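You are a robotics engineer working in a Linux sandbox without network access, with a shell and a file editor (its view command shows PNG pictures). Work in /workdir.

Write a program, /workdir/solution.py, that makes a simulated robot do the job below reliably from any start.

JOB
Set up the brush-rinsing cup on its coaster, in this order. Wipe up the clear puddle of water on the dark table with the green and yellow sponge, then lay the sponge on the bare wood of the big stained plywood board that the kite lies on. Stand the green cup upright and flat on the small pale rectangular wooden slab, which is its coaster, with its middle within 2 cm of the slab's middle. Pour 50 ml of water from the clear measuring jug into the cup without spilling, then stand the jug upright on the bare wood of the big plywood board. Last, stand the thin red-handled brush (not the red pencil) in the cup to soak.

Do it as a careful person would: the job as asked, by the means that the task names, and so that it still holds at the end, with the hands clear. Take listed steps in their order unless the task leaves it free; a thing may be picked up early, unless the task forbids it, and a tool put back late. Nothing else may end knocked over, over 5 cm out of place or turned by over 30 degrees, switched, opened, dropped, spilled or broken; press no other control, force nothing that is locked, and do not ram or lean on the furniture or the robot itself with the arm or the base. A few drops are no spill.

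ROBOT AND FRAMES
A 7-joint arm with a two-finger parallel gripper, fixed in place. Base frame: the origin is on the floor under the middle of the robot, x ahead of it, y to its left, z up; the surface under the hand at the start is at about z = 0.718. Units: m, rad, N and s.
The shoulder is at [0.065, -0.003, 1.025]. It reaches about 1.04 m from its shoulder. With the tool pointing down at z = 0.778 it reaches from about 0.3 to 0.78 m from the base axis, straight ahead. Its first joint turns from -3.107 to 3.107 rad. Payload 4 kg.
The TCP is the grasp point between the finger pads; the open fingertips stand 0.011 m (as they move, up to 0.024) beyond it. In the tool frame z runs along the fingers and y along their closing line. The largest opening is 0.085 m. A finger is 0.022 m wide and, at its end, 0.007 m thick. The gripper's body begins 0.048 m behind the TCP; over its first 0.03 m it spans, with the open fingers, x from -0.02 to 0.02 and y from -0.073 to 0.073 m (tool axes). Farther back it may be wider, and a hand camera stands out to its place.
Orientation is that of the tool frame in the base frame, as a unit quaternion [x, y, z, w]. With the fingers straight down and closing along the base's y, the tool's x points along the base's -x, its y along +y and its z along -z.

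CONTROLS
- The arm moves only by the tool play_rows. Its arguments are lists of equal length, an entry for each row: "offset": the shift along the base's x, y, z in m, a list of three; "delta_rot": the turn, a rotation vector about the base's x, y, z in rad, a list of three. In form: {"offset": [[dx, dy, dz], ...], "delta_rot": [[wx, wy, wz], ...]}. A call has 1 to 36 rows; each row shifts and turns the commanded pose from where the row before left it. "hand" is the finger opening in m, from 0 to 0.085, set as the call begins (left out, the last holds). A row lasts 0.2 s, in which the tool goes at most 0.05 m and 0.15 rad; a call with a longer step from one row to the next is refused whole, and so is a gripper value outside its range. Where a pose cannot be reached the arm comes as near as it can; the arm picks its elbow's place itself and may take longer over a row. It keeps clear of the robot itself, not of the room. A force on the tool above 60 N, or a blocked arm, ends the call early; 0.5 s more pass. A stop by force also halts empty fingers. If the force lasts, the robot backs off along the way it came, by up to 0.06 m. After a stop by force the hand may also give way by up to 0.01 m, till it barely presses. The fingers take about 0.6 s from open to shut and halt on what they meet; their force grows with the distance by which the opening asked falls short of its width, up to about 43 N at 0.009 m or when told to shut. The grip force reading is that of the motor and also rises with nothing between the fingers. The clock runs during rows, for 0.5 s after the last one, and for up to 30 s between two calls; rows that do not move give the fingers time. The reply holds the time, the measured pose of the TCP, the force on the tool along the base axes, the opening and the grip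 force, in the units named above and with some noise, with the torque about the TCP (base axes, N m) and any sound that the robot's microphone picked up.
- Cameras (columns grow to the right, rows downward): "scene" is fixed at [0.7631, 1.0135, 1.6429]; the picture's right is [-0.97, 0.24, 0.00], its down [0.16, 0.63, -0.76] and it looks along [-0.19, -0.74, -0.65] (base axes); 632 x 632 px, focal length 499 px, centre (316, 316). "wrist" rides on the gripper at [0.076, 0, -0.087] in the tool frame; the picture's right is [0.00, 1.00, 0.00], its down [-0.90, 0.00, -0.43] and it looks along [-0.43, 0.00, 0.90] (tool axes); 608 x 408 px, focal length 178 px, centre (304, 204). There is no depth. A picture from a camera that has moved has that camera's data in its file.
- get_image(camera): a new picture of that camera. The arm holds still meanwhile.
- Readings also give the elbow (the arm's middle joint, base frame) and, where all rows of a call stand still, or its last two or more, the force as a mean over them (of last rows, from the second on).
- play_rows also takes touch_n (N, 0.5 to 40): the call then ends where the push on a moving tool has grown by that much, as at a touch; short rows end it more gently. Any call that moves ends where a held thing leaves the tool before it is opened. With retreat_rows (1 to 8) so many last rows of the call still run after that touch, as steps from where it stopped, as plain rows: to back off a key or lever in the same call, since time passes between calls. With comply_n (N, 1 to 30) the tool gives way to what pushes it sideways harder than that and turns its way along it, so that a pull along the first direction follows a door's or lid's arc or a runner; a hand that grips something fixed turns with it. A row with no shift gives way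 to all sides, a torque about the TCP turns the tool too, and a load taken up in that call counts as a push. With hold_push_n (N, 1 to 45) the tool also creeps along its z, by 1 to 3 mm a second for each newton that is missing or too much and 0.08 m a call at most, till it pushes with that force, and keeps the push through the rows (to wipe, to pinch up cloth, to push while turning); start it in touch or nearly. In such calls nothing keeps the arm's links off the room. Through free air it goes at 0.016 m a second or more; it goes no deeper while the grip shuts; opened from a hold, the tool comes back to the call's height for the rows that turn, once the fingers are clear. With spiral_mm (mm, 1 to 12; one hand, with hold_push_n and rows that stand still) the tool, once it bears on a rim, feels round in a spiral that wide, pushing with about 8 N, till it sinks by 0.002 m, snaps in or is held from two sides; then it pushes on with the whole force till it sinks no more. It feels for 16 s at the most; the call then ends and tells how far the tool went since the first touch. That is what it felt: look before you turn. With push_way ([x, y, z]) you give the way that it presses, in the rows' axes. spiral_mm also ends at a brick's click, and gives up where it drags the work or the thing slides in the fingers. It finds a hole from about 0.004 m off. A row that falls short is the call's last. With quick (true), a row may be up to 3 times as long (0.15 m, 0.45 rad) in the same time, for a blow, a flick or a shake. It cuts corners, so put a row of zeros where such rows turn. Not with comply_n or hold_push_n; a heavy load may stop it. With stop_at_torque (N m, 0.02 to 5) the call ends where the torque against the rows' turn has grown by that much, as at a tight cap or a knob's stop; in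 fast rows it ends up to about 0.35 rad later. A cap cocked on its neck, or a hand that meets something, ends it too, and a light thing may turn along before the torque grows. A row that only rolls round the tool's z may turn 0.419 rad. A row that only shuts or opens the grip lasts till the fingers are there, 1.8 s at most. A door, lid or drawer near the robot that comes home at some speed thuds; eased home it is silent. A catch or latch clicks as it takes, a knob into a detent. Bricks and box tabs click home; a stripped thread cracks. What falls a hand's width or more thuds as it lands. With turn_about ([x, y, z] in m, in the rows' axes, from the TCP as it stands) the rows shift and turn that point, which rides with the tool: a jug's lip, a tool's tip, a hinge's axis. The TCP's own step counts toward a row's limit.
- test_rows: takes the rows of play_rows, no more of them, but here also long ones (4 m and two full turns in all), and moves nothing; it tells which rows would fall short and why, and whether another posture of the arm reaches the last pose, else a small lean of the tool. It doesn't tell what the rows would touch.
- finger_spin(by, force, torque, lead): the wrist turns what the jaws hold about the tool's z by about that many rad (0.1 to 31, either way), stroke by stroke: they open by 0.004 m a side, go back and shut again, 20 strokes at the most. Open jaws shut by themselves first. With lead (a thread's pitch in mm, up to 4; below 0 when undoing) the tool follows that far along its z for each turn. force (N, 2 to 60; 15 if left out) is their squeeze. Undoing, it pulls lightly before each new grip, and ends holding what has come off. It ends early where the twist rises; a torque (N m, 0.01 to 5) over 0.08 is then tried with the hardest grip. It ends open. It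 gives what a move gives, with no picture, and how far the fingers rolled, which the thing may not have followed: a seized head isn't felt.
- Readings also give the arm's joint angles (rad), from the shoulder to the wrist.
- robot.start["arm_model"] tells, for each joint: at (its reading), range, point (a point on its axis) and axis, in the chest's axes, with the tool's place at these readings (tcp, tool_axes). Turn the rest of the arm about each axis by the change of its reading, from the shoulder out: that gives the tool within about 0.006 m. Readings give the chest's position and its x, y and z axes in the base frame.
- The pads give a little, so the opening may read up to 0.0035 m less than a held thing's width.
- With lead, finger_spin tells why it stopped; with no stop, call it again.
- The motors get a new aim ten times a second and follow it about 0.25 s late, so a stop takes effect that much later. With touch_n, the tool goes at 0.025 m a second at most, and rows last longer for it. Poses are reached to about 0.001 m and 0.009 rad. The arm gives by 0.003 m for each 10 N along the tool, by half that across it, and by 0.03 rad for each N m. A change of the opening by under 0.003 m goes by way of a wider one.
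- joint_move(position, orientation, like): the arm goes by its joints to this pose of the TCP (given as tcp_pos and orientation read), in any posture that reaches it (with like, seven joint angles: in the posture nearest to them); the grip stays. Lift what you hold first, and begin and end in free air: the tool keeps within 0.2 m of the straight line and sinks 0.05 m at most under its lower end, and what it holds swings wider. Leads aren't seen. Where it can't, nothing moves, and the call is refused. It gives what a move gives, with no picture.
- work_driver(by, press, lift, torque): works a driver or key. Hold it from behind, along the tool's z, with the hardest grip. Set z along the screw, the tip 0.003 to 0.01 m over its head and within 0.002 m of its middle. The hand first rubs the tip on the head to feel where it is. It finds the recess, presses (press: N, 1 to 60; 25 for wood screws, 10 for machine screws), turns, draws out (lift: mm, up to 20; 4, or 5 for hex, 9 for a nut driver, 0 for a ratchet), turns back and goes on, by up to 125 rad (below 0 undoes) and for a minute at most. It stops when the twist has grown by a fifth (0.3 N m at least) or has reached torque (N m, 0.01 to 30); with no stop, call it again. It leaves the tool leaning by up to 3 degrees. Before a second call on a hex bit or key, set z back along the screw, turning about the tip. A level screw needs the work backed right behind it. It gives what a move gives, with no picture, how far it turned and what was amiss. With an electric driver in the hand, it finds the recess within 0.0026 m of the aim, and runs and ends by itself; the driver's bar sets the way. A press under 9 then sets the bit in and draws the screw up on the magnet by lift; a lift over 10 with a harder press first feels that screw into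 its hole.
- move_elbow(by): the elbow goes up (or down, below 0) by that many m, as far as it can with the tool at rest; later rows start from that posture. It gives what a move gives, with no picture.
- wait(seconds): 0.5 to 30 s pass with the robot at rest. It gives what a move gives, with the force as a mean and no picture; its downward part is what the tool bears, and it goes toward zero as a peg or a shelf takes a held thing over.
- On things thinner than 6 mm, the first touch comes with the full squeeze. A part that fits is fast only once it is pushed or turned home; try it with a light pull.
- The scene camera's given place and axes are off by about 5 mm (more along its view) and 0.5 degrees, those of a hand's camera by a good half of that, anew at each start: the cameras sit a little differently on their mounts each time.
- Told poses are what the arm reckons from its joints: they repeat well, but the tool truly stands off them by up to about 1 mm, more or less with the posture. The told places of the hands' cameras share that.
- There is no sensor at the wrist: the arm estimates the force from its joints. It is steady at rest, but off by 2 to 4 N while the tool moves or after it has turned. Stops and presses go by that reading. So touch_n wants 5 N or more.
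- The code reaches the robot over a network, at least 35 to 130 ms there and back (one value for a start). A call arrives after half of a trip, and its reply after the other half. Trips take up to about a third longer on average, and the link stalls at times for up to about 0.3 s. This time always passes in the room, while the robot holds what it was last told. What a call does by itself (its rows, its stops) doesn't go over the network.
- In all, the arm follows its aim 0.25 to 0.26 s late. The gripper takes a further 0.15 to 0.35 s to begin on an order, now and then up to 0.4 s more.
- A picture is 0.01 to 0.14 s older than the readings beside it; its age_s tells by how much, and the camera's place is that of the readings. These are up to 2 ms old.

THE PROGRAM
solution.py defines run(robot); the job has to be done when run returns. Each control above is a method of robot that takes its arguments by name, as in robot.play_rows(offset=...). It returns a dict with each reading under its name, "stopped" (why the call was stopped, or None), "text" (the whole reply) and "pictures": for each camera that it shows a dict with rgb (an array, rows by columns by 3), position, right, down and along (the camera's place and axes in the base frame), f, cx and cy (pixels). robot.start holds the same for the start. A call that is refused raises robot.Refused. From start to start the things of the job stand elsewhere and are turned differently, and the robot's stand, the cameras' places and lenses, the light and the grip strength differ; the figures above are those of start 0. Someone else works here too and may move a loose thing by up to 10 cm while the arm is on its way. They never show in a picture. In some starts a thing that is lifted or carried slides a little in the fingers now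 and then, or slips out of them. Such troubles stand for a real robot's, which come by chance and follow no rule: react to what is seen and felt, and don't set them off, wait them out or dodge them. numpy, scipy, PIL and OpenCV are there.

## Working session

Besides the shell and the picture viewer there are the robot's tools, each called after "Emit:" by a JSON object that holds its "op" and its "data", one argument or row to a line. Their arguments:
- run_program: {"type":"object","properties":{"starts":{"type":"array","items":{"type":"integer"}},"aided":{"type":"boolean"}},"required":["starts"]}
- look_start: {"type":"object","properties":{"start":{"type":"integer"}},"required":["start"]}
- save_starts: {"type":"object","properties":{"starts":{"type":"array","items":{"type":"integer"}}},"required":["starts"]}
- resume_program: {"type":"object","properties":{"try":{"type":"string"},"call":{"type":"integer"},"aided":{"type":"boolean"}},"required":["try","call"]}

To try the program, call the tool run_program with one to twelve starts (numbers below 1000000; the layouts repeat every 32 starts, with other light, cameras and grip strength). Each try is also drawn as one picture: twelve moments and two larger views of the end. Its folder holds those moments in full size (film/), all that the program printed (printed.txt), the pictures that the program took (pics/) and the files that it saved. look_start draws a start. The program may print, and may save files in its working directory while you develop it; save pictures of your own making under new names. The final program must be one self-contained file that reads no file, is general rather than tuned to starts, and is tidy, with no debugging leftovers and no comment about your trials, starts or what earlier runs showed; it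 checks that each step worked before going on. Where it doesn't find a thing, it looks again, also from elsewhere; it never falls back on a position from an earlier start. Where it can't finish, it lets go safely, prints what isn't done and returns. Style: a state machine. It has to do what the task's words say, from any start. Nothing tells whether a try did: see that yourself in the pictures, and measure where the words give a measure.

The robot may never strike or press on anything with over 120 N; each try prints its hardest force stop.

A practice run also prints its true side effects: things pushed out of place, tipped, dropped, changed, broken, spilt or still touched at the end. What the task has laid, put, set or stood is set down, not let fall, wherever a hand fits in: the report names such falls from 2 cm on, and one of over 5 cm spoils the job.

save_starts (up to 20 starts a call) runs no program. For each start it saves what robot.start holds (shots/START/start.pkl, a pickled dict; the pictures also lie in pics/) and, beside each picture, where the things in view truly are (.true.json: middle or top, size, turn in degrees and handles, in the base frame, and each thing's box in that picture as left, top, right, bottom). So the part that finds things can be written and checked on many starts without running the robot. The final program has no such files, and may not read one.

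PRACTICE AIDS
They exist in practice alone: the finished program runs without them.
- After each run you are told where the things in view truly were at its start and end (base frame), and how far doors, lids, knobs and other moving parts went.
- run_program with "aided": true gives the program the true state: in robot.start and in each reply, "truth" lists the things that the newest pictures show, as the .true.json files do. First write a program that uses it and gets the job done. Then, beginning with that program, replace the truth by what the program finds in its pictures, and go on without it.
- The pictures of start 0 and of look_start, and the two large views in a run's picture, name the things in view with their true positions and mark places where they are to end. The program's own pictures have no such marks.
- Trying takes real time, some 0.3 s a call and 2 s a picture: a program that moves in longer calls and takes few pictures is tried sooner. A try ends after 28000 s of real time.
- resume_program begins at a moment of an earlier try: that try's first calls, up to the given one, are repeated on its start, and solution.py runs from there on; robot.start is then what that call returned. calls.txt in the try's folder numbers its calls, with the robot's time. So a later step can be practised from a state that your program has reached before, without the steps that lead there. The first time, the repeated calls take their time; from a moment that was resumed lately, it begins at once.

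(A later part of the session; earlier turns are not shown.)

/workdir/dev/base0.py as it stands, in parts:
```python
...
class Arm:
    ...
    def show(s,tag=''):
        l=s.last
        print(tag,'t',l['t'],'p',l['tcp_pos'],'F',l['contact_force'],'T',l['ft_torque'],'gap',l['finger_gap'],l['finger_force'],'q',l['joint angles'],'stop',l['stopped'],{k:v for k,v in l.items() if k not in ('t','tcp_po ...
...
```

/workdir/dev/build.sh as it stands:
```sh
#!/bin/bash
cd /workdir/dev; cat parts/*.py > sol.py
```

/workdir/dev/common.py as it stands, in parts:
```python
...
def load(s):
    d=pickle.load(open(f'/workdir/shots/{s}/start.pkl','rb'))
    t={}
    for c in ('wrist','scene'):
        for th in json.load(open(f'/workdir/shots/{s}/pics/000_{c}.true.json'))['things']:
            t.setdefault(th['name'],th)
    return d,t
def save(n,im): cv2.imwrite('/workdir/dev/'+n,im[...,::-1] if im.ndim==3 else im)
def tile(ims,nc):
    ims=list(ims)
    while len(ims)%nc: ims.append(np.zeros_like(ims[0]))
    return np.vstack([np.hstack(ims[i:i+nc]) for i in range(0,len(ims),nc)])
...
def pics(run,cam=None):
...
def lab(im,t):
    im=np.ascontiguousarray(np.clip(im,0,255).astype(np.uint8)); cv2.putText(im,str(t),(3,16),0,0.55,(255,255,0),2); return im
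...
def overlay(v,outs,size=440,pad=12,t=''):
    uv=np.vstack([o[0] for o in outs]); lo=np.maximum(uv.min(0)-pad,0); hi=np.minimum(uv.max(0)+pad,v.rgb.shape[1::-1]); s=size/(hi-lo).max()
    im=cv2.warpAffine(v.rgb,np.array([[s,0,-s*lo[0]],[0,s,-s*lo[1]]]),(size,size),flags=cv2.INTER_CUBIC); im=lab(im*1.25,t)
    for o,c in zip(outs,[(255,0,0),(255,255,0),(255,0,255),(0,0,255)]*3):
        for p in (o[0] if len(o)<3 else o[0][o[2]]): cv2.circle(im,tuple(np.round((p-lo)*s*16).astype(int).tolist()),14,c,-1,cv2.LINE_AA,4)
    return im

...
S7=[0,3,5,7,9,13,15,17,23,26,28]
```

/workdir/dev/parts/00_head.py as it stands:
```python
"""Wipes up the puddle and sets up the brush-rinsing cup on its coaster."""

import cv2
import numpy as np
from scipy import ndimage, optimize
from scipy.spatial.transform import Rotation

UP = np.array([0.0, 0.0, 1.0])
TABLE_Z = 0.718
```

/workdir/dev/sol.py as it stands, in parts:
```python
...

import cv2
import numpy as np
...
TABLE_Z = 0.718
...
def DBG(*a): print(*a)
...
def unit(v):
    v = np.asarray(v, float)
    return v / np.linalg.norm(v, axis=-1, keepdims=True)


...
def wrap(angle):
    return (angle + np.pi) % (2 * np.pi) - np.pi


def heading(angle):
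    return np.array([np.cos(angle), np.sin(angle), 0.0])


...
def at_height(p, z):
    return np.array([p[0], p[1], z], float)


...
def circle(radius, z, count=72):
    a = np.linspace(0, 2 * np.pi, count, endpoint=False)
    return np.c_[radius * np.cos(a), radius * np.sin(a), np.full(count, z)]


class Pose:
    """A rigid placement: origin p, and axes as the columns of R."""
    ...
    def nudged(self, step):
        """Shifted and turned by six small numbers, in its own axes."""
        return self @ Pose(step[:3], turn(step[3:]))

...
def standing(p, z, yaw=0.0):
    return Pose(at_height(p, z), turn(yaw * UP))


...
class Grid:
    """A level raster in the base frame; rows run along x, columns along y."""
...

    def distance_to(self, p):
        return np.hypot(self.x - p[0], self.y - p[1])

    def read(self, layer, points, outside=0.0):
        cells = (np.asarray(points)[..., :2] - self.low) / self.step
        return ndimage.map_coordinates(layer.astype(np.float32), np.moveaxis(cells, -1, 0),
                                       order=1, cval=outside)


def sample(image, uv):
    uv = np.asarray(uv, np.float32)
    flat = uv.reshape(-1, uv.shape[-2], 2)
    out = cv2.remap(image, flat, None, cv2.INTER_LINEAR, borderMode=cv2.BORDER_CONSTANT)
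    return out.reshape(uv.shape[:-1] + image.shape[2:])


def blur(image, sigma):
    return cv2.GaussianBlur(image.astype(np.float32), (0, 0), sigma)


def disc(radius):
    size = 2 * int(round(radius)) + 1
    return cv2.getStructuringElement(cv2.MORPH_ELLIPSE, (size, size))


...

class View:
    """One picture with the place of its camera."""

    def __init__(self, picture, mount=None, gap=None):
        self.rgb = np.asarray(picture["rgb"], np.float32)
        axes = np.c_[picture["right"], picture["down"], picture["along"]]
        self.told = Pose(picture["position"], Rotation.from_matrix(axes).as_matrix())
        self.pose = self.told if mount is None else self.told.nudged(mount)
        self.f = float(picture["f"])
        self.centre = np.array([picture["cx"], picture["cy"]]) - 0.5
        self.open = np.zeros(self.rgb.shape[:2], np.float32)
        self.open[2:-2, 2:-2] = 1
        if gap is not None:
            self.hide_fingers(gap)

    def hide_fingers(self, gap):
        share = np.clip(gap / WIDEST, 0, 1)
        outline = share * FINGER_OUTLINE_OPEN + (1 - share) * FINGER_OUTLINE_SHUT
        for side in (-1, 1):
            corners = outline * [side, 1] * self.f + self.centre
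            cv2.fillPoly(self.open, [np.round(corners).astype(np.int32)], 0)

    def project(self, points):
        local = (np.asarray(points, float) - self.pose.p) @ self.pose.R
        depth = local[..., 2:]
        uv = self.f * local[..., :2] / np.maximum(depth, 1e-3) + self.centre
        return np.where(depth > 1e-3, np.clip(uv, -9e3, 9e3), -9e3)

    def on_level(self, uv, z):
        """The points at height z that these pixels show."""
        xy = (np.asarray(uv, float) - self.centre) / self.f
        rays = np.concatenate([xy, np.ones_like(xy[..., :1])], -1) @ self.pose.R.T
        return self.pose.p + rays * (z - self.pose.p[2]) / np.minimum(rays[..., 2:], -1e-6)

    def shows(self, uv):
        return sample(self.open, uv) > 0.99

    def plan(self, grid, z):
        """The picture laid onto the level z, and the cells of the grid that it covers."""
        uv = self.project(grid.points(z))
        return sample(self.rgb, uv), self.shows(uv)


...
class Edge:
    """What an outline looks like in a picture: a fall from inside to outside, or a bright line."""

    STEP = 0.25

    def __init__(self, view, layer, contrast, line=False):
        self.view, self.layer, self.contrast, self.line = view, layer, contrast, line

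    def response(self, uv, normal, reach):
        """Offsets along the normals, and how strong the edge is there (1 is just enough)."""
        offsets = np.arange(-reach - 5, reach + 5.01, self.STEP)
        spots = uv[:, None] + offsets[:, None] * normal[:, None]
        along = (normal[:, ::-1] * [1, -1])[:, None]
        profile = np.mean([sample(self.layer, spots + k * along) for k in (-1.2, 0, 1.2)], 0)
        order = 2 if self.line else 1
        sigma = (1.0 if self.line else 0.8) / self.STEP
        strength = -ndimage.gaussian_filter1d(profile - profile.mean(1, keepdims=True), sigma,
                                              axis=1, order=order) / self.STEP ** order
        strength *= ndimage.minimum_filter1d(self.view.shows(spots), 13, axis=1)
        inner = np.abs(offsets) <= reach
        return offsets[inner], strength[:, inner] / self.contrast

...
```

```bash
cd /workdir/dev; cat > t.py <<'E'
from common import *
P=pics((7,3),'wrist')
save('a.png',tile([lab(p['rgb'],i) for i,p in enumerate(P)]+[cv2.copyMakeBorder(cv2.resize(pics((7,3),'scene')[0]['rgb'],(408,408)),0,0,100,100,0)],3))
d,t=load(3)
for k,v in t.items(): print(k,{a:b for a,b in v.items() if a not in('name','box')})
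E
python t.py; ls ../runs/007_start3 ../runs/007_start3/pics
```

```text
sponge {'centre': [0.35, -0.009, 0.734], 'corners': [[0.402, 0.004, 0.735], [0.318, 0.034, 0.721], [0.298, -0.023, 0.735], [0.382, -0.052, 0.747]], 'top_z': 0.75}
plywood work board {'top': [0.91, -0.03, 0.72], 'size': [0.64, 0.6], 'yaw': -90.0}
rinse cup {'centre': [0.32, 0.4, 0.761], 'size': [0.078, 0.076, 0.085], 'yaw': -90.0, 'tilt': 0, 'foot_top_z': [0.718, 0.803]}
dye sample board {'centre': [0.368, 0.205, 0.722], 'size': [0.11, 0.16, 0.009], 'yaw': -179.0, 'tilt': 0, 'foot_top_z': [0.718, 0.727]}
measuring jug {'centre': [0.448, 0.407, 0.79], 'size': [0.173, 0.12, 0.145], 'yaw': -90.0, 'tilt': 0, 'foot_top_z': [0.718, 0.863], 'handles': [[0.447, 0.327, 0.798]]}
glue brush {'centre': [0.35, -0.116, 0.721], 'size': [0.173, 0.013, 0.007], 'yaw': -178.0, 'tilt': 0, 'foot_top_z': [0.718, 0.725]}
../runs/007_start3:
calls.txt
film
film.png
pics
printed.txt
solution.py

../runs/007_start3/pics:
000_scene.json
000_scene.png
000_wrist.json
000_wrist.png
003_wrist.json
003_wrist.png
005_wrist.json
005_wrist.png
008_wrist.json
008_wrist.png
010_wrist.json
010_wrist.png
013_wrist.json
013_wrist.png
015_wrist.json
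015_wrist.png
018_wrist.json
018_wrist.png
```

View /workdir/dev/a.png

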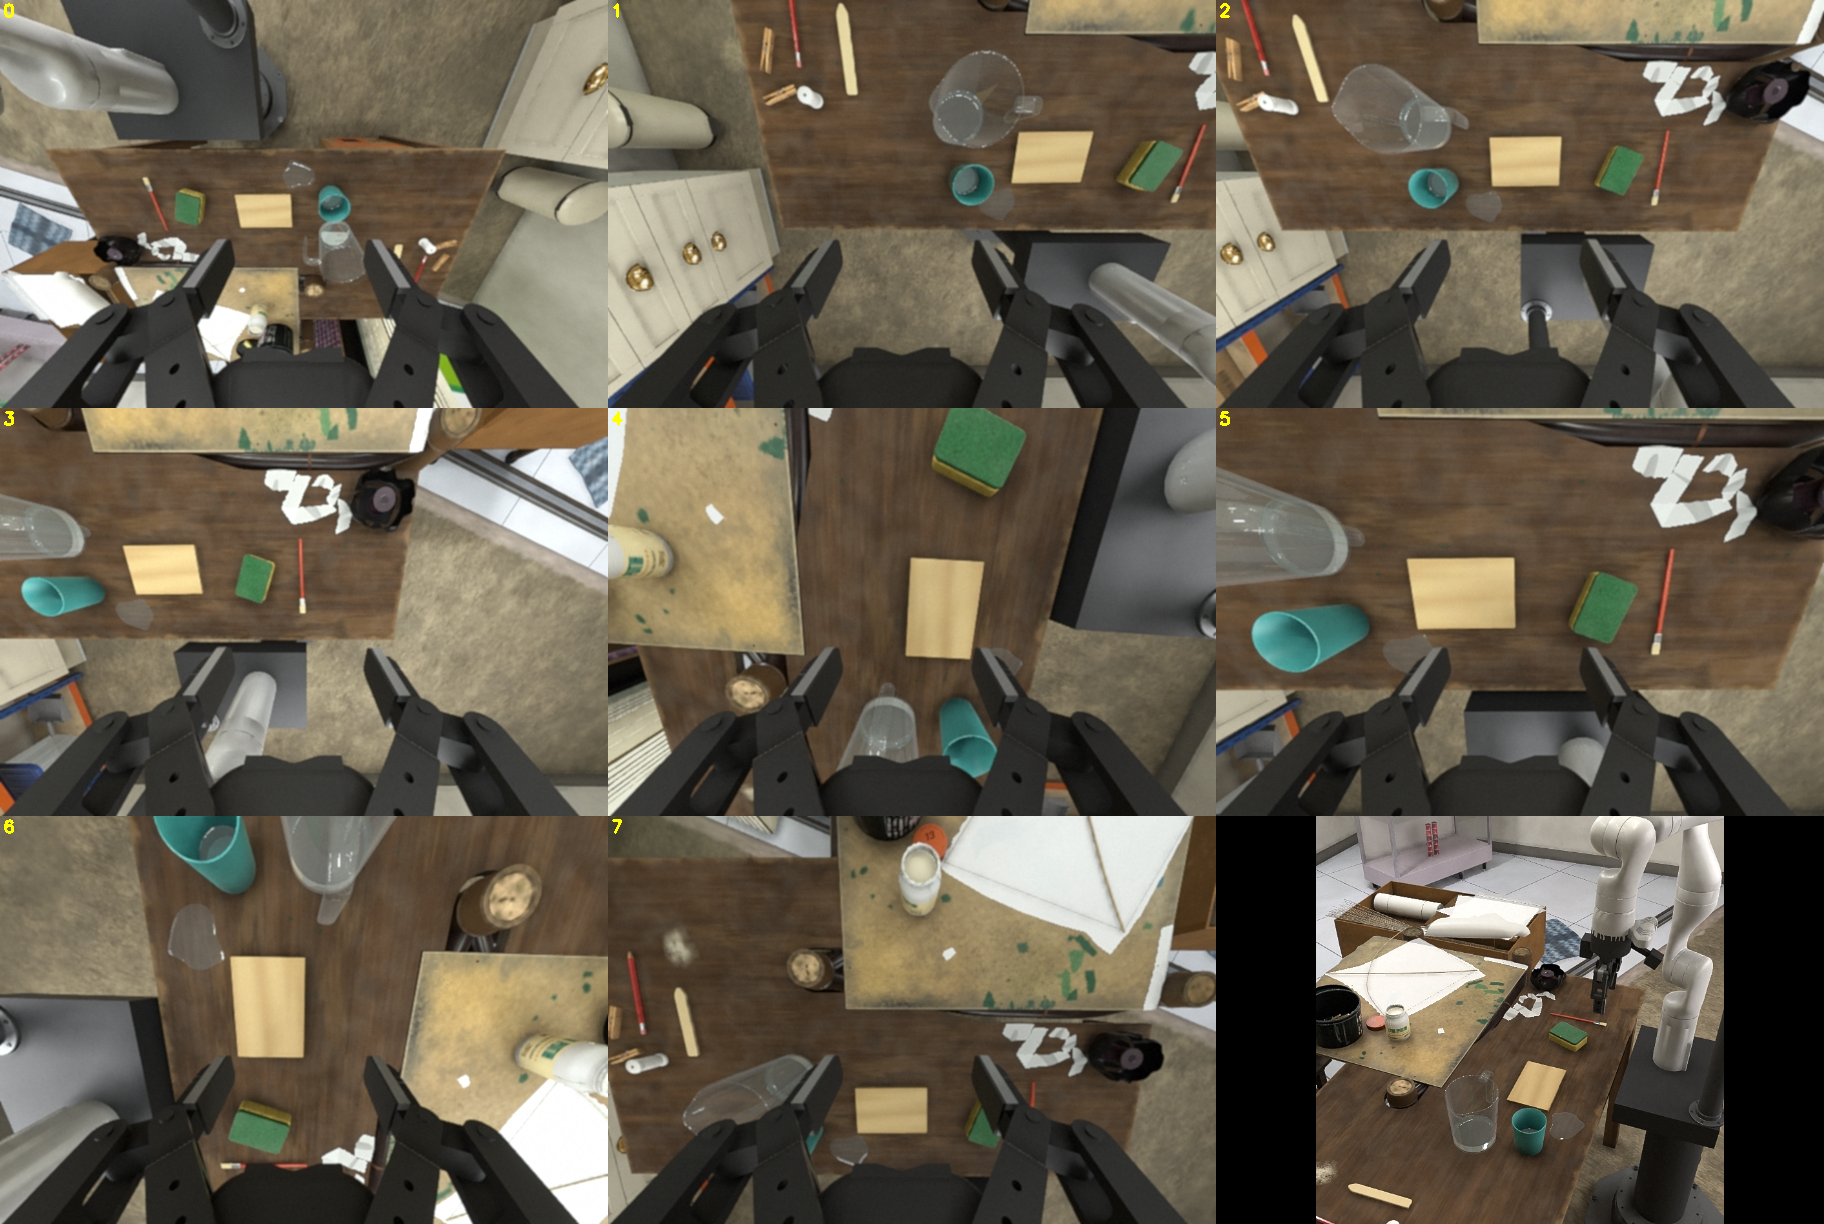

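```bash
cd /workdir/dev; cat > t.py <<'E'
from common import *
from sol import *
np.set_printoptions(precision=2,suppress=True,linewidth=200)
g=Grid((0.22,-0.15),(0.56,0.55),0.004)
R={}
for s in S7:
    d,t=load(s); V=[View(p,None,0.085) for p in pics((7,s),'wrist')]
    med=[]
    for v in V:
        rgb,seen=v.plan(g,TABLE_Z); med.append(np.median(rgb[seen],0))
    med=np.array(med); ref=np.median(med,0)
    print(s,ref,'spread',med.mean(1).round(0),V[1].f)
    by=t['plywood work board']['top'][1]; b=t['glue brush']; h=heading(np.radians(b['yaw'])); c=np.array(b['centre'])
    P=dict(sponge=at_height(t['sponge']['centre'],.75),slab=at_height(t['dye sample board']['centre'],.727),board1=[.68,by+.24,.72],board2=[.66,by+.03,.72],cup=np.array(t['rinse cup']['centre'])+[0.0,0.03,0.03],puddle=[.24,by+.345,.718],jug=t['measuring jug']['centre'],kite=[.85,by-.1,.725],floor=[0.0,by+.7,.718])
    for k,p in P.items():
        for v in V:
            uv=v.project(np.array([p]))
            if v.shows(uv)[0]: R.setdefault(k,[]).append(sample(blur(v.rgb,1),uv)[0]/ref*[80,58,44])
for k,x in R.items():
    x=np.array(x); L=np.log(x+8); f=np.c_[x.mean(1),L[:,1]-L[:,0],L[:,2]-L[:,0],L[:,2]-L[:,1]]
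    print(k,len(x),np.median(x,0),*np.percentile(f,[5,50,95],axis=0).T)
E
python t.py
```

```text
0 [99.49 79.52 60.15] spread [87. 79. 84. 86. 69. 77. 81. 72.] 177.8
3 [93.51 78.1  58.31] spread [77. 72. 79. 85. 70. 77. 77. 61.] 177.8
5 [111.99  89.95  68.56] spread [81. 92. 93. 90. 91. 91. 77. 74.] 177.8
7 [98.96 78.77 58.65] spread [73. 79. 78. 81. 83. 81. 77. 65.] 177.8
9 [99.11 79.85 60.36] spread [79. 76. 85. 88. 81. 92. 73. 62.] 177.8
13 [93.86 77.85 61.09] spread [80. 81. 81. 84. 74. 75. 64. 64.] 177.8
15 [100.3   78.19  59.2 ] spread [86. 79. 84. 79. 81. 78. 77. 71.] 177.8
17 [99.38 77.98 62.11] spread [69. 73. 80. 83. 81. 81. 80. 72.] 177.8
23 [92.93 73.58 56.38] spread [76. 75. 73. 79. 74. 77. 70. 68.] 177.8
26 [95.3  74.26 56.5 ] spread [72. 84. 83. 78. 70. 80. 73. 56.] 177.8
28 [99.46 76.97 57.75] spread [77. 79. 84. 80. 72. 84. 74. 67.] 177.8
sponge 61 [56.77 91.34 58.28] [58.39 68.75 89.74] [0.25 0.41 0.46] [-0.04  0.01  0.05] [-0.42 -0.4  -0.29]
slab 87 [182.57 143.7  101.88] [122.47 142.51 158.39] [-0.26 -0.24 -0.21] [-0.59 -0.57 -0.53] [-0.34 -0.32 -0.31]
board1 42 [170.25 131.76  87.11] [109.42 129.5  145.55] [-0.27 -0.25 -0.23] [-0.65 -0.63 -0.58] [-0.4  -0.38 -0.35]
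board2 49 [158.83 127.85  97.43] [100.46 127.94 140.53] [-0.23 -0.21 -0.2 ] [-0.5  -0.47 -0.44] [-0.29 -0.26 -0.24]
cup 50 [ 52.16 100.13  97.56] [ 60.26  83.12 100.85] [0.08 0.62 0.69] [0.06 0.6  0.67] [-0.04 -0.02 -0.02]
puddle 63 [89.3  73.43 65.35] [65.31 76.22 83.34] [-0.2  -0.18 -0.17] [-0.31 -0.29 -0.26] [-0.12 -0.1  -0.09]
jug 50 [100.9   87.98  82.79] [ 66.13  90.41 131.38] [-0.17 -0.11 -0.07] [-0.28 -0.16 -0.11] [-0.11 -0.05 -0.03]
kite 14 [202.01 183.94 181.2 ] [169.54 189.87 193.9 ] [-0.11 -0.09 -0.07] [-0.13 -0.09 -0.08] [-0.04 -0.    0.  ]
floor 20 [69.65 56.48 56.08] [31.34 58.11 90.05] [-0.21 -0.16  0.19] [-0.41 -0.27  0.58] [-0.21 -0.11  0.39]
```

```bash
cd /workdir/dev; cat > t2.py <<'E'
from common import *
from sol import *
ims=[]
for s in (1,2,4,6,8,10,11,12):
    d,t=load(s); v=View(d['pictures']['scene']); T=Pose(d['tcp_pos'],Rotation.from_quat(d['orientation']).as_matrix())
    c=v.project(T([0.02,0,-0.1])); sc=3.0
    im=cv2.warpAffine(v.rgb,np.array([[sc,0,200-sc*c[0]],[0,sc,200-sc*c[1]]]),(400,400),flags=cv2.INTER_CUBIC); im=lab(255*(np.clip(im,0,255)/255)**0.6,s)
    for y in (-.06,-.03,0,.03,.06):
        p=(v.project(T([0.076,y,-0.087]))-c)*sc+200; cv2.circle(im,tuple(p.astype(int).tolist()),2,(255,0,0),-1)
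    ims.append(im)
save('a.png',tile(ims,4))
E
python t2.py
```

```text
(no output)
```

View /workdir/dev/a.png

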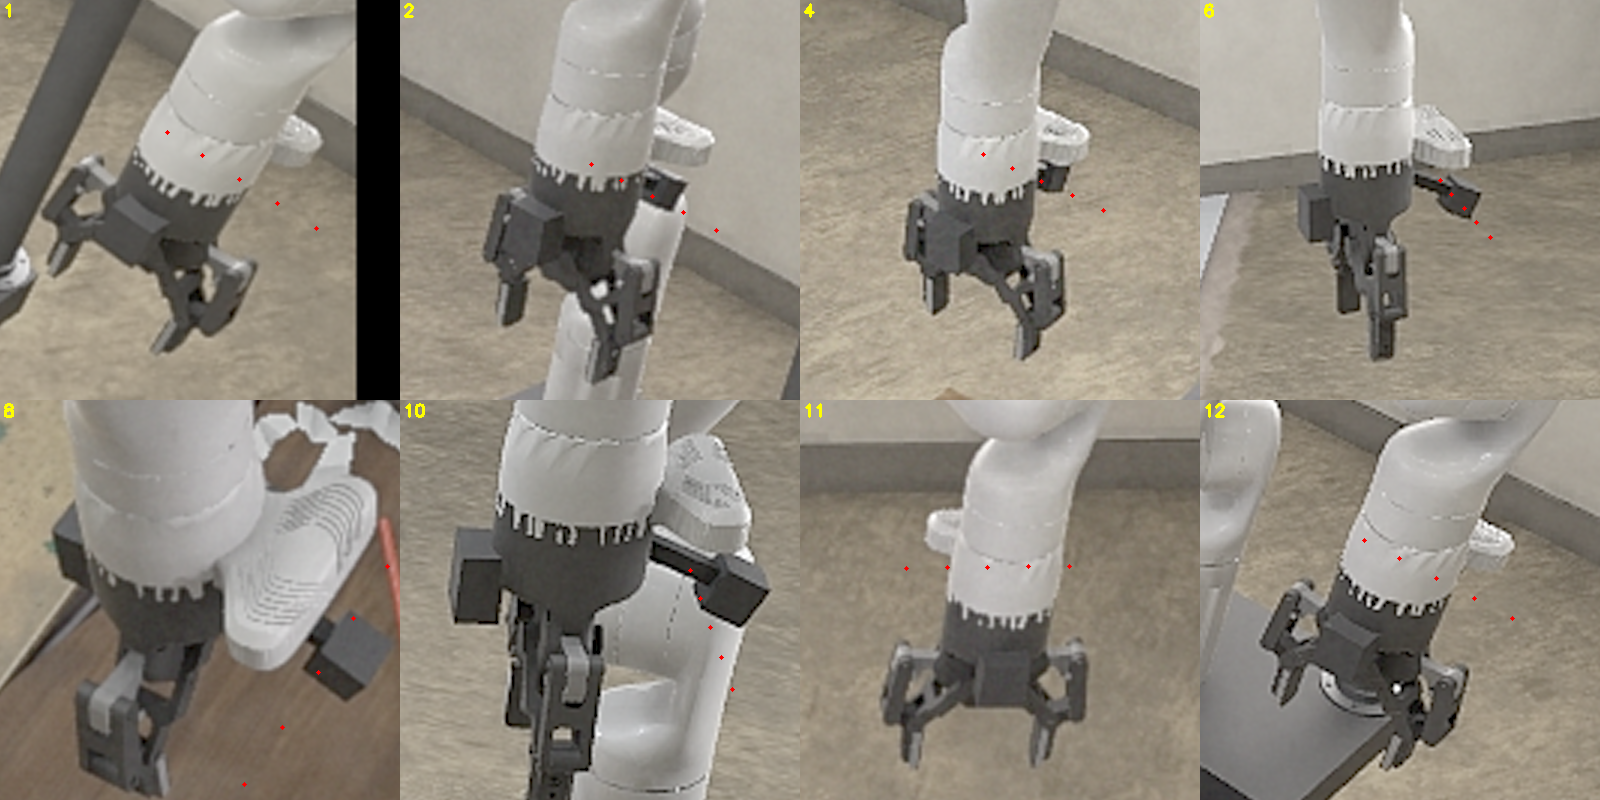

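```bash
cd /workdir/dev; cat > t2.py <<'E'
from common import *
from sol import *
ims=[]
for s in S7:
    d,t=load(s); V=[View(p,None,0.085) for p in pics((7,s),'wrist')]
    by=t['plywood work board']['top'][1]; b=t['glue brush']
    B=standing(b['centre'],.7215,np.radians(b['yaw'])); g=Grid((-.02,-.11),(.02,.11),.0006)
    pts=B(np.dstack([g.y,g.x,0*g.x])); row=[]
    for v in V[1:]:
        uv=v.project(pts)
        if v.shows(uv).mean()>.9: row.append(sample(v.rgb,uv))
    row=(row+[0*row[0]]*3)[:3]
    pts=standing([.645,by+.79],.722,0.25)(np.dstack([g.y,g.x*2,0*g.x])); row.append(sample(V[7].rgb,V[7].project(pts)))
    ims+=[lab(r,s) for r in row]
save('a.png',tile(ims,4))
E
python t2.py
```

```text
(no output)
```

View /workdir/dev/a.png

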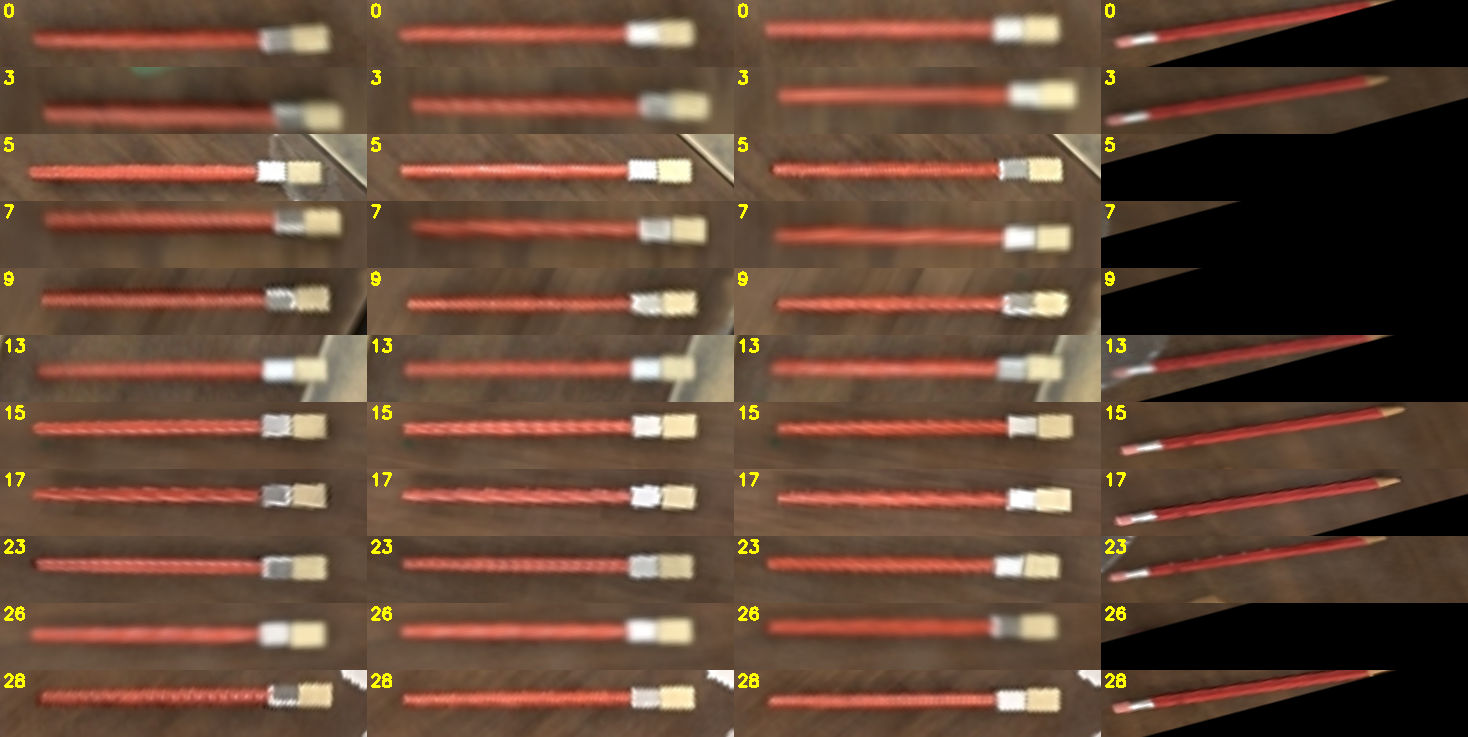

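```bash
cd /workdir/dev; mkdir -p old; cp -r parts old/parts1; cp sol.py old/sol1.py
cat > parts/05_const.py <<'E'

AREA_LOW, AREA_HIGH = (0.12, -0.52), (0.92, 0.92)
TABLE_COLOUR = np.array([98.0, 78.0, 59.0])

WIDEST = 0.085
MOUNT_SPREAD = [0.003, 0.003, 0.004, 0.006, 0.006, 0.006]
FINGER_OUTLINE_OPEN = np.array([[0.26, 0.08], [0.50, 0.08], [0.78, 0.38], [1.15, 0.40],
                                [1.85, 1.10], [1.85, 1.30], [0.00, 1.30], [0.00, 0.60],
                                [0.40, 0.62], [0.26, 0.36]])
FINGER_OUTLINE_SHUT = np.array([[0.00, 0.02], [0.14, 0.02], [0.26, 0.22], [0.60, 0.33],
                                [1.60, 1.00], [1.85, 1.30], [0.00, 1.30], [0.00, 0.60],
                                [0.00, 0.62], [0.00, 0.36]])
E
python - <<'E'
s=open('parts/20_camera.py').read()
s=s[:s.index('class View:')]
s+='''class View:
    """One picture with the place of its camera."""

    def __init__(self, picture, mount=None, gains=1.0, gap=None):
        self.rgb = (np.asarray(picture["rgb"]) * gains).astype(np.float32)
        axes = np.c_[picture["right"], picture["down"], picture["along"]]
        self.told = Pose(picture["position"], Rotation.from_matrix(axes).as_matrix())
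        self.pose = self.told if mount is None else self.told.nudged(mount)
        self.f = float(picture["f"])
        self.centre = np.array([picture["cx"], picture["cy"]]) - 0.5
        self.open = np.zeros(self.rgb.shape[:2], np.float32)
        self.open[2:-2, 2:-2] = 1
        if gap is not None:
            self.hide_fingers(gap)

    def hide_fingers(self, gap):
        share = np.clip(gap / WIDEST, 0, 1)
        outline = share * FINGER_OUTLINE_OPEN + (1 - share) * FINGER_OUTLINE_SHUT
        for side in (-1, 1):
            corners = outline * [side, 1] * self.f + self.centre
            cv2.fillPoly(self.open, [np.round(corners).astype(np.int32)], 0)

    def without(self, *bodies):
        """The same view, but blind where these convex bodies are in the way."""
        view = copy.copy(self)
        view.open = self.open.copy()
        for points in bodies:
            hull = cv2.convexHull(np.round(self.project(points)).astype(np.int32))
            cv2.fillPoly(view.open, [hull], 0)
            cv2.polylines(view.open, [hull], True, 0, 5)
        return view

    def project(self, points):
        local = (np.asarray(points, float) - self.pose.p) @ self.pose.R
        nearest = 0.02 * np.abs(local[..., :2]).max(-1, keepdims=True) + 1e-6
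        return self.f * local[..., :2] / np.maximum(local[..., 2:], nearest) + self.centre

    def rays(self, uv):
        xy = (np.asarray(uv, float) - self.centre) / self.f
        return unit(np.concatenate([xy, np.ones_like(xy[..., :1])], -1) @ self.pose.R.T)

    def on_level(self, uv, z):
        """The points at height z that these pixels show."""
        rays = self.rays(uv)
        return self.pose.p + rays * (z - self.pose.p[2]) / np.minimum(rays[..., 2:], -1e-6)

    def shows(self, uv):
        return sample(self.open, uv) > 0.99

    def colours(self, points):
        """What the picture shows at these points, and which of them it covers."""
        uv = self.project(points)
        return sample(self.rgb, uv), self.shows(uv)

    def covers(self, points):
        return float(self.shows(self.project(points)).mean())


def brightness(rgb):
    return np.log(rgb.mean(-1) + 20)


def greenness(rgb):
    return np.log((rgb[..., 1] + 8) / (rgb[..., 0] + 8))


def paleness(rgb):
    """Rises where clear plastic or water veils the brown wood, whatever the light."""
    return np.log((rgb[..., 2] + 8) / (rgb[..., 0] + 8))


def tealness(rgb):
    return (rgb[..., 1] + rgb[..., 2]) / 2 - rgb[..., 0]


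def redness(rgb):
    return rgb[..., 0] - 1.25 * rgb[..., 1]


def sponginess(rgb):
    """High for both the green and the yellow of the sponge."""
    return 2 * greenness(rgb) - paleness(rgb)


def is_teal(rgb):
    return (greenness(rgb) > 0.25) & (paleness(rgb) > greenness(rgb) - 0.15) & (rgb[..., 1] > 35)


def is_sponge(rgb):
    return (sponginess(rgb) > 0.5) & (paleness(rgb) < greenness(rgb) - 0.2) & (rgb[..., 1] > 35)


def is_red(rgb):
    return (greenness(rgb) < -0.48) & (rgb[..., 0] > 70)


def is_pale_wood(rgb):
    return (rgb.mean(-1) > 115) & (paleness(rgb) < -0.22) & (np.abs(greenness(rgb) + 0.13) < 0.13)


def is_table(rgb):
    return ((np.abs(brightness(rgb) - brightness(TABLE_COLOUR) + 0.1) < 0.4)
            & (np.abs(paleness(rgb) - paleness(TABLE_COLOUR)) < 0.14)
            & (np.abs(greenness(rgb) - greenness(TABLE_COLOUR)) < 0.09))


def is_veiled(rgb):
    return (np.abs(paleness(rgb) + 0.13) < 0.19) & (np.abs(sponginess(rgb)) < 0.15)


def votes(views, test, points):
    """For each point: in how many views its colour passes the test, and how many show it."""
    passed, shown = 0, 0
    for view in views:
        rgb, seen = view.colours(points)
        passed, shown = passed + (test(rgb) & seen), shown + seen
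    return passed, shown


def share_of(views, test, points):
    passed, shown = votes(views, test, points)
    return passed.sum() / max(shown.sum(), 1)


def colour_gains(views):
    """Factors that take the light's strength and cast out of the pictures."""
    grid = Grid(AREA_LOW, AREA_HIGH, 0.005)
    rgb = np.vstack([rgb[seen] for rgb, seen in (v.colours(grid.points(TABLE_Z)) for v in views)])
    gains = TABLE_COLOUR.mean() / np.median(rgb.mean(-1))
    for _ in range(3):
        gains = TABLE_COLOUR / np.median(rgb[is_table(rgb * gains)], 0)
    return gains

'''
open('parts/20_camera.py','w').write(s)
s=open('parts/00_head.py').read().replace('import cv2','import copy\nimport enum\n\nimport cv2')
open('parts/00_head.py','w').write(s)
E
cat > parts/22_edges.py <<'E'

def silhouette(view, pose, shape, count=90):
    """Points of a convex shape, spread evenly round its outline in this view."""
    uv = view.project(pose(shape))
    order = cv2.convexHull(uv.astype(np.float32), returnPoints=False).ravel()
    order = np.r_[order, order[0]]
    run = np.r_[0, np.cumsum(np.linalg.norm(np.diff(uv[order], axis=0), axis=1))]
    marks = np.linspace(0, run[-1], count, endpoint=False)
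    return np.transpose([np.interp(marks, run, column) for column in shape[order].T])


class Edge:
    """What an outline looks like in a picture: a fall from inside to outside, or a bright line."""

    STEP = 0.25

    def __init__(self, view, layer, contrast, line=False, usable=True):
        self.view, self.layer, self.contrast = view, layer.astype(np.float32), contrast
        self.line, self.usable = line, usable

    def response(self, uv, normal, reach):
        """Offsets along the normals, and how strong the edge is there (1 is just enough)."""
        offsets = np.arange(-reach - 5, reach + 5.01, self.STEP)
        spots = uv[:, None] + offsets[:, None] * normal[:, None]
        along = (normal[:, ::-1] * [1, -1])[:, None]
        profile = np.mean([sample(self.layer, spots + k * along) for k in (-1.2, 0, 1.2)], 0)
        order = 2 if self.line else 1
        sigma = (1.0 if self.line else 0.8) / self.STEP
        strength = -ndimage.gaussian_filter1d(profile - profile.mean(1, keepdims=True), sigma,
                                              axis=1, order=order) / self.STEP ** order
        strength *= ndimage.minimum_filter1d(self.view.shows(spots), 21, axis=1)
        inner = np.abs(offsets) <= reach
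        return offsets[inner], strength[:, inner] / self.contrast

    def find(self, uv, reach):
        """Where the edge runs near a closed curve: pixels, normals, and which of them count."""
        tangent = unit(np.roll(uv, -1, 0) - np.roll(uv, 1, 0) + 1e-9)
        normal = np.c_[tangent[:, 1], -tangent[:, 0]]
        normal *= np.sign(np.sum(normal * (uv - uv.mean(0))))
        offsets, strength = self.response(uv, normal, reach)
        best = np.argmax(strength * (1 - 0.4 * (offsets / reach) ** 2), 1)
        best, rows = np.clip(best, 1, len(offsets) - 2), np.arange(len(uv))
        left, peak, right = (strength[rows, best + k] for k in (-1, 0, 1))
        fine = np.clip((right - left) / np.maximum(2 * (2 * peak - left - right), 1e-6), -2, 2)
        found = uv + (offsets[best] + fine * self.STEP)[:, None] * normal
        return found, normal, (peak > 1) & self.usable


def fit_outlines(edges, pixels, spread, reaches=(8, 5, 3, 2)):
    """Finds the step from a guess that lays its outlines on their edges.

    pixels(step) gives a closed curve for each edge; spread tells how far off each number may be.
    Returns the step and, for each edge, the share of its points that agree.
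    """
    scale = np.diag(spread)[:, np.nonzero(spread)[0]]
    values = np.zeros(scale.shape[1])
    for reach in reaches:
        targets = [edge.find(uv, reach) for edge, uv in zip(edges, pixels(scale @ values))]

        def offsets(v):
            return [np.sum((uv - found) * normal, 1) * counts
                    for uv, (found, normal, counts) in zip(pixels(scale @ v), targets)]

        values = optimize.least_squares(lambda v: np.concatenate(offsets(v) + [0.3 * v]), values,
                                        loss="cauchy", f_scale=0.2 * reach, max_nfev=20).x
    agreement = [np.mean((np.abs(e) < 1.0) & t[2]) for e, t in zip(offsets(values), targets)]
    return scale @ values, np.array(agreement)


def fit_pose(edges, curves, pose, spread, reaches=(8, 5, 3, 2)):
    """Moves a thing until its curves lie on their edges. Returns its pose and the agreement."""
    step, agreement = fit_outlines(
        edges, lambda s: [e.view.project(pose.nudged(s)(c)) for e, c in zip(edges, curves)],
        spread, reaches)
    return pose.nudged(step), agreement

E
cat > parts/30_things.py <<'E'

# ---------------------------------------------------------------- things

def box(length, width, height):
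    """The corners of a box that stands on its origin."""
    return np.array([[x, y, z] for x in (-0.5, 0.5) for y in (-0.5, 0.5) for z in (0, 1)]
                    ) * [length, width, height]


def patch(xs, ys, z):
    return np.array([[x, y, z] for x in xs for y in ys], float)


def best_rectangle(grid, evidence, length, width):
    """The pose at which a rectangle has the most evidence inside and the least round it."""
    border = 0.012
    half = int((np.hypot(length, width) / 2 + border) / grid.step) + 2
    x, y = np.mgrid[-half:half + 1, -half:half + 1] * grid.step
    best = (-np.inf, None)
    for yaw in np.radians(np.arange(-90, 90, 6)):
        beyond = np.maximum(np.abs(x * np.cos(yaw) + y * np.sin(yaw)) - length / 2,
                            np.abs(y * np.cos(yaw) - x * np.sin(yaw)) - width / 2)
        inside, around = beyond <= 0, (beyond > 0) & (beyond < border)
        score = cv2.filter2D(evidence.astype(np.float32), -1,
                             inside / inside.sum() - around / around.sum())
        if score.max() > best[0]:
            best = (score.max(), standing(grid.peak(score), TABLE_Z, yaw))
    return best


class Thing:
    """A thing of the job: a convex shape that stands on the origin of its pose."""

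    name, shape = "", None
    SLIDES = [0.01, 0.01, 0, 0, 0, 0.15]

    def __init__(self):
        self.pose = None

    def body(self):
        return self.pose(self.shape)

    def edge(self, view):
        raise NotImplementedError

    def curve(self, view, pose):
        return silhouette(view, pose, self.shape)

    def fit(self, views, pose, spread, reaches=(8, 5, 3, 2)):
        """The pose tuned to these views, and how well the best of them agrees."""
        views = [v for v in views if v.covers(pose(self.curve(v, pose))) > 0.3]
        if not views:
            return pose, 0.0
        pose, agreement = fit_pose([self.edge(v) for v in views],
                                   [self.curve(v, pose) for v in views], pose, spread, reaches)
        return pose, agreement.max()

    def search(self, views):
        """Its pose as these views show it, or None."""
        raise NotImplementedError


class Slab(Thing):
    name = "slab"
    LENGTH, WIDTH, HEIGHT = 0.16, 0.11, 0.009
    shape = box(LENGTH, WIDTH, HEIGHT)

    def edge(self, view):
        return Edge(view, view.rgb[..., 0], 10)

    def search(self, views):
        grid = Grid(AREA_LOW, AREA_HIGH, 0.004)
        passed, shown = votes(views, is_pale_wood, grid.points(TABLE_Z + self.HEIGHT))
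        score, pose = best_rectangle(grid, (passed + 0.05) / (shown + 0.1), self.LENGTH, self.WIDTH)
        pose, agreement = self.fit(views, pose, self.SLIDES)
        DBG("slab", round(score, 2), round(agreement, 2), pose.p.round(4))
        return pose if score > 0.5 and agreement > 0.5 else None

    def distance(self, points):
        """How far these points lie outside its edges, seen from above."""
        local = (np.asarray(points)[..., :2] - self.pose.p[:2]) @ self.pose.R[:2, :2]
        return (np.abs(local) - [self.LENGTH / 2, self.WIDTH / 2]).max(-1)


class Sponge(Thing):
    name = "sponge"
    LENGTH, WIDTH, THICKNESS = 0.09, 0.06, 0.032

    def __init__(self):
        super().__init__()
        self.width, self.height = self.WIDTH, self.THICKNESS

    @property
    def shape(self):
        return box(self.LENGTH, self.width, self.height)

    def edge(self, view):
        return Edge(view, sponginess(view.rgb), 0.08)

    def search(self, views):
        grid = Grid(AREA_LOW, AREA_HIGH, 0.004)
        for self.width, self.height in (self.WIDTH, self.THICKNESS), (self.THICKNESS, self.WIDTH):
            passed, shown = votes(views, is_sponge, grid.points(TABLE_Z + 0.7 * self.height))
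            score, pose = best_rectangle(grid, passed / (shown + 0.1), self.LENGTH, self.width)
            pose, agreement = self.fit(views, pose, self.SLIDES, (12, 8, 5, 3))
            DBG("sponge", round(score, 2), round(agreement, 2), pose.p.round(4))
            if score > 0.4 and agreement > 0.4:
                return pose
        return None


class Cup(Thing):
    name = "cup"
    RADIUS, HEIGHT, FLOOR = 0.0393, 0.0847, 0.003
    shape = np.vstack([circle(RADIUS, HEIGHT), circle(0.032, 0.002)])
    SLIDES = [0.01, 0.01, 0, 0, 0, 0]

    def __init__(self, slab):
        super().__init__()
        self.slab = slab

    def edge(self, view):
        return Edge(view, tealness(view.rgb), 5)

    def search(self, views):
        grid = Grid(AREA_LOW, AREA_HIGH, 0.003)
        evidence = 0
        for height in (0.005, self.HEIGHT):
            passed, shown = votes(views, is_teal, grid.points(TABLE_Z + height))
            evidence = evidence + passed / (shown + 0.1)
        spot = grid.peak(cv2.filter2D(evidence, -1, disc(self.RADIUS / grid.step)))
        on_slab = self.slab.pose is not None and self.slab.distance(spot) < 0
        pose = standing(spot, TABLE_Z + on_slab * Slab.HEIGHT)
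        pose, _ = self.fit(views, pose, self.SLIDES, (16, 8))
        pose, agreement = self.fit(views, pose, self.SLIDES, (4, 2))
        DBG("cup", round(agreement, 2), pose.p.round(4))
        return pose if agreement > 0.5 else None


class Jug(Thing):
    """Its x points to the spout; the handle is on the other side."""

    name = "jug"
    RADIUS, HEIGHT, HANDLE_REACH = 0.0588, 0.1446, 0.1025
    RIM = circle(RADIUS + np.interp(np.abs(wrap(np.radians(np.arange(0, 360, 3)))),
                                    np.radians([0, 4, 8, 12, 16, 22, 28, 44]),
                                    [0.0113, 0.0109, 0.009, 0.0069, 0.0048, 0.0023, 0.0009, 0]),
                 HEIGHT, 120)
    HANDLE = np.vstack([patch(np.linspace(-0.068, -0.097, 5), [-0.006, 0.006], 0.13)]
                       + [patch([-0.097], [-0.006, 0.006], z) for z in np.arange(0.04, 0.13, 0.01)])
    LIP = RIM[0]
    shape = np.vstack([RIM, circle(0.052, 0.0)])

    def edge(self, view):
        return Edge(view, brightness(view.rgb), 0.008, line=True)

    def curve(self, view, pose):
        return self.RIM

    def search(self, views):
        grid = Grid(AREA_LOW, AREA_HIGH, 0.002)
        ridges = [np.clip(blur(brightness(v.rgb), 0.7) - blur(brightness(v.rgb), 1.6), -0.03, 0.03)
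                  * v.open for v in views]
        lines = sum(sample(r, v.project(grid.points(TABLE_Z + self.HEIGHT)))
                    for v, r in zip(views, ridges))
        ring = np.exp(-((np.hypot(*np.mgrid[-34:35, -34:35]) - self.RADIUS / grid.step)) ** 2)
        veiled, shown = votes(views, is_veiled, grid.points(TABLE_Z + 0.02))
        score = cv2.filter2D(lines, -1, ring / ring.sum()) * blur(veiled / (shown + 0.1), 10)
        spot = grid.peak(score)

        def likeness(yaw):
            pose = standing(spot, TABLE_Z, yaw)
            spout = sum(sample(r, v.project(pose(self.RIM))).sum() for v, r in zip(views, ridges))
            veiled, shown = votes(views, is_veiled, pose(self.HANDLE))
            return 3 * spout + np.mean(veiled - 0.6 * shown)

        pose = standing(spot, TABLE_Z, max(np.radians(np.arange(0, 360, 4)), key=likeness))
        pose, agreement = self.fit(views, pose, self.SLIDES, (4, 3, 2))
        DBG("jug", round(score.max(), 4), round(agreement, 2), pose.p.round(4), round(np.degrees(pose.yaw), 1))
        return pose if agreement > 0.55 else None


def fit_mount(views, things):
    """How the hand camera sits on its mount: the step that makes its views of things agree."""
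    pairs = [(view, k, thing.curve(view, thing.pose))
             for view in views for k, thing in enumerate(things)]
    pairs = [(view, k, curve) for view, k, curve in pairs if view.covers(things[k].pose(curve)) > 0.5]

    def pixels(step):
        for view in views:
            view.pose = view.told.nudged(step[:6])
        poses = [thing.pose.nudged(s) for thing, s in zip(things, step[6:].reshape(-1, 6))]
        return [view.project(poses[k](curve)) for view, k, curve in pairs]

    step, agreement = fit_outlines([things[k].edge(view) for view, k, _ in pairs], pixels,
                                   MOUNT_SPREAD + sum((thing.SLIDES for thing in things), []))
    pixels(step)
    DBG("mount", np.round(step[:6] * 1000, 2), agreement.round(2))
    return step[:6]

E
python - <<'E'
s=open('/workdir/dev/parts/20_camera.py').read()
s=s.replace('''    def distance_to(self, p):''','''    def peak(self, layer):
        cell = np.unravel_index(np.argmax(layer), layer.shape)
        return np.array([self.x[cell], self.y[cell]])

    def distance_to(self, p):''')
open('/workdir/dev/parts/20_camera.py','w').write(s)
E
sh build.sh
cat > t.py <<'E'
from common import *
import sol,time
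from sol import *
np.set_printoptions(precision=1,suppress=True,linewidth=200)
L=[]
sol.DBG=lambda *a:L.append(a)
for s in S7:
    t0=time.time()
    d,t=load(s); P=pics((7,s),'wrist'); g=colour_gains([View(p,gap=.085) for p in P]); V=[View(p,None,g,0.085) for p in P]
    slab=Slab(); cup=Cup(slab); sp=Sponge(); jug=Jug()
    for th in (slab,cup): th.pose=th.search(V)
    L.clear(); m=fit_mount(V,[slab,cup]); ag=L[0][2].mean(); L.clear()
    out=[]
    for th,n in ((slab,'dye sample board'),(cup,'rinse cup'),(sp,'sponge'),(jug,'measuring jug')):
        th.pose=th.search(V)
        if th.pose is None: out.append('NONE'); continue
        p=th.pose([-0.016,0,0]) if th is jug else th.pose.p
        out.append((p-t[n]['centre'])[:2]*1000)
    print(s,m*1000,round(ag,2),*out,jug.pose and round(np.degrees(wrap(jug.pose.yaw+np.pi-np.radians(t['measuring jug']['yaw']))),1),[[float(round(x,2)) for x in l[1:3] if np.ndim(x)==0] for l in L],round(time.time()-t0,1))
E
python t.py
```

```text
0 [ 4.3  0.8  3.4 -3.3 -4.3  0.2] 0.89 [-0.3 -0.7] [-0.6 -1.2] [1.2 1.6] [ 0.5 -1.3] -1.0 [[0.8700000047683716, 1.0], [1.0], [0.6299999952316284, 0.69], [0.029999999329447746, 0.76]] 1.9
3 [ 2.8 -2.1  6.6  8.4 -0.4  1. ] 0.84 [-1.   0.3] [-1.5  0.4] [-1.5  3.1] [-2.  -0.8] -1.0 [[0.8799999952316284, 1.0], [1.0], [0.6100000143051147, 0.82], [0.03999999910593033, 0.97]] 1.9
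5 [-0.6 -1.5  0.7  4.7  3.6 -4.7] 0.85 [-0.3 -0.1] [-0. -0.] [-0.4 -1.1] NONE None [[0.8700000047683716, 1.0], [1.0], [0.6800000071525574, 0.78], [0.019999999552965164, 0.55]] 1.7
7 [-0.7  1.9  5.9 -2.3 -1.6  4. ] 0.78 [0.6 0.2] [1.1 0.5] [ 0.  -0.2] [3.1 0.3] 0.9 [[0.8500000238418579, 1.0], [1.0], [0.6200000047683716, 0.5], [0.019999999552965164, 0.87]] 1.8
9 [-2.3 -0.9 -2.6 -2.2  4.6  4.4] 0.82 [-0.1 -0.5] [ 0.1 -0.1] [-1.6  1.6] [-1.2 -0.3] 0.5 [[0.8999999761581421, 1.0], [1.0], [0.6399999856948853, 0.88], [0.019999999552965164, 0.84]] 1.7
13 [-1.1 -0.9 -2.5 -0.2  0.5  0.8] 0.89 [1.4 0.6] [0.9 0.6] [-1.4  2.2] [0.2 1.3] -0.3 [[0.8799999952316284, 1.0], [1.0], [0.6299999952316284, 0.62], [0.029999999329447746, 0.8]] 1.7
15 [-1.2  3.4  5.   2.7  5.5  1.9] 0.86 [-0.  -1.1] [-0.  -1.1] [-0.5 -0.8] [-1.5 -0.3] -0.1 [[0.8899999856948853, 1.0], [1.0], [0.6600000262260437, 0.82], [0.029999999329447746, 0.98]] 1.7
17 [-1.1  1.   5.5  1.2  2.9  3.7] 0.83 [0.8 0.4] [0.5 0.8] [-0.3  1.1] [2.2 1.3] -0.4 [[0.9399999976158142, 1.0], [1.0], [0.699999988079071, 0.81], [0.03999999910593033, 0.87]] 1.8
23 [ 2.1  0.1 -0.8 -0.2  0.   0.9] 0.85 [-1.4 -0.5] [-1.7 -0.8] [-0.2 -1.8] [-3.2  0.1] -3.7 [[0.9300000071525574, 1.0], [1.0], [0.6299999952316284, 0.71], [0.029999999329447746, 0.66]] 1.8
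26 [ 1.4  2.6  0.9  0.2 -2.6 -9.7] 0.88 [ 1.  -0.2] [ 0.6 -0.5] [4.5 0.4] [-1.2 -1.2] 1.2 [[0.8500000238418579, 1.0], [1.0], [0.6299999952316284, 0.64], [0.03999999910593033, 0.82]] 1.8
28 [ 2.1 -1.7 -0.3 -0.9 -2.9 -2.1] 0.86 [-0.7 -0.5] [-0.2 -0.4] [-2.  -0.8] [-0.4 -0. ] -0.3 [[0.8700000047683716, 1.0], [1.0], [0.6399999856948853, 0.64], [0.029999999329447746, 0.88]] 1.8
```

```bash
cd /workdir/dev; cat >> common.py <<'E'
def setup(s,run=7):
    import sol
    d,t=load(s); P=pics((run,s),'wrist'); g=sol.colour_gains([sol.View(p,gap=.085) for p in P]); V=[sol.View(p,None,g,0.085) for p in P]
    slab=sol.Slab(); cup=sol.Cup(slab); D=sol.DBG; sol.DBG=lambda *a:0
    for th in (slab,cup): th.pose=th.search(V)
    sol.fit_mount(V,[slab,cup])
    for th in (slab,cup): th.pose=th.search(V)
    sol.DBG=D
    return V,t,slab,cup
def ov(v,pts,size=300,pad=15,t=''): return overlay(v,[(v.project(p),0) for p in pts],size,pad,t)
E
cat > t.py <<'E'
from common import *
import sol,time
from sol import *
ims=[]
for s in (5,23,7):
    V,t,slab,cup=setup(s); j=t['measuring jug']; J=standing(j['centre'],TABLE_Z,np.radians(j['yaw'])+np.pi)@Pose([0.016,0,0]); jug=Jug(); jug.search(V); print(J.p,j)
    o=sorted(range(8),key=lambda i:-V[i].covers(J(jug.RIM)))[:4]
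    for i in o:
        P,a=jug.fit([V[i]],J,jug.SLIDES,(4,3,2)); ims.append(ov(V[i],[P(jug.RIM[::4]),P(jug.HANDLE)],400,t=f'{s} {i} {a:.2f}'))
save('a.png',tile(ims,4))
E
python t.py
```

```text
jug 0.0196 0.55 [0.5519 0.3692 0.718 ] -121.5
[0.55275939 0.36728532 0.718     ] {'name': 'measuring jug', 'centre': [0.561, 0.381, 0.792], 'size': [0.173, 0.12, 0.145], 'yaw': 59.0, 'tilt': 1, 'foot_top_z': [0.717, 0.866], 'handles': [[0.602, 0.45, 0.8]], 'box': [381, 198, 452, 258]}
jug 0.0281 0.66 [0.5326 0.413  0.718 ] -7.7
[0.53596102 0.4138839  0.718     ] {'name': 'measuring jug', 'centre': [0.52, 0.415, 0.79], 'size': [0.173, 0.12, 0.145], 'yaw': 176.0, 'tilt': 0, 'foot_top_z': [0.718, 0.863], 'handles': [[0.44, 0.421, 0.798]], 'box': [379, 161, 467, 254]}
jug 0.0211 0.87 [0.4704 0.5966 0.718 ] -170.1
[0.46719699 0.59649705 0.718     ] {'name': 'measuring jug', 'centre': [0.483, 0.599, 0.79], 'size': [0.173, 0.12, 0.145], 'yaw': 9.0, 'tilt': 0, 'foot_top_z': [0.718, 0.863], 'handles': [[0.563, 0.612, 0.798]], 'box': [569, 138, 608, 209]}
```

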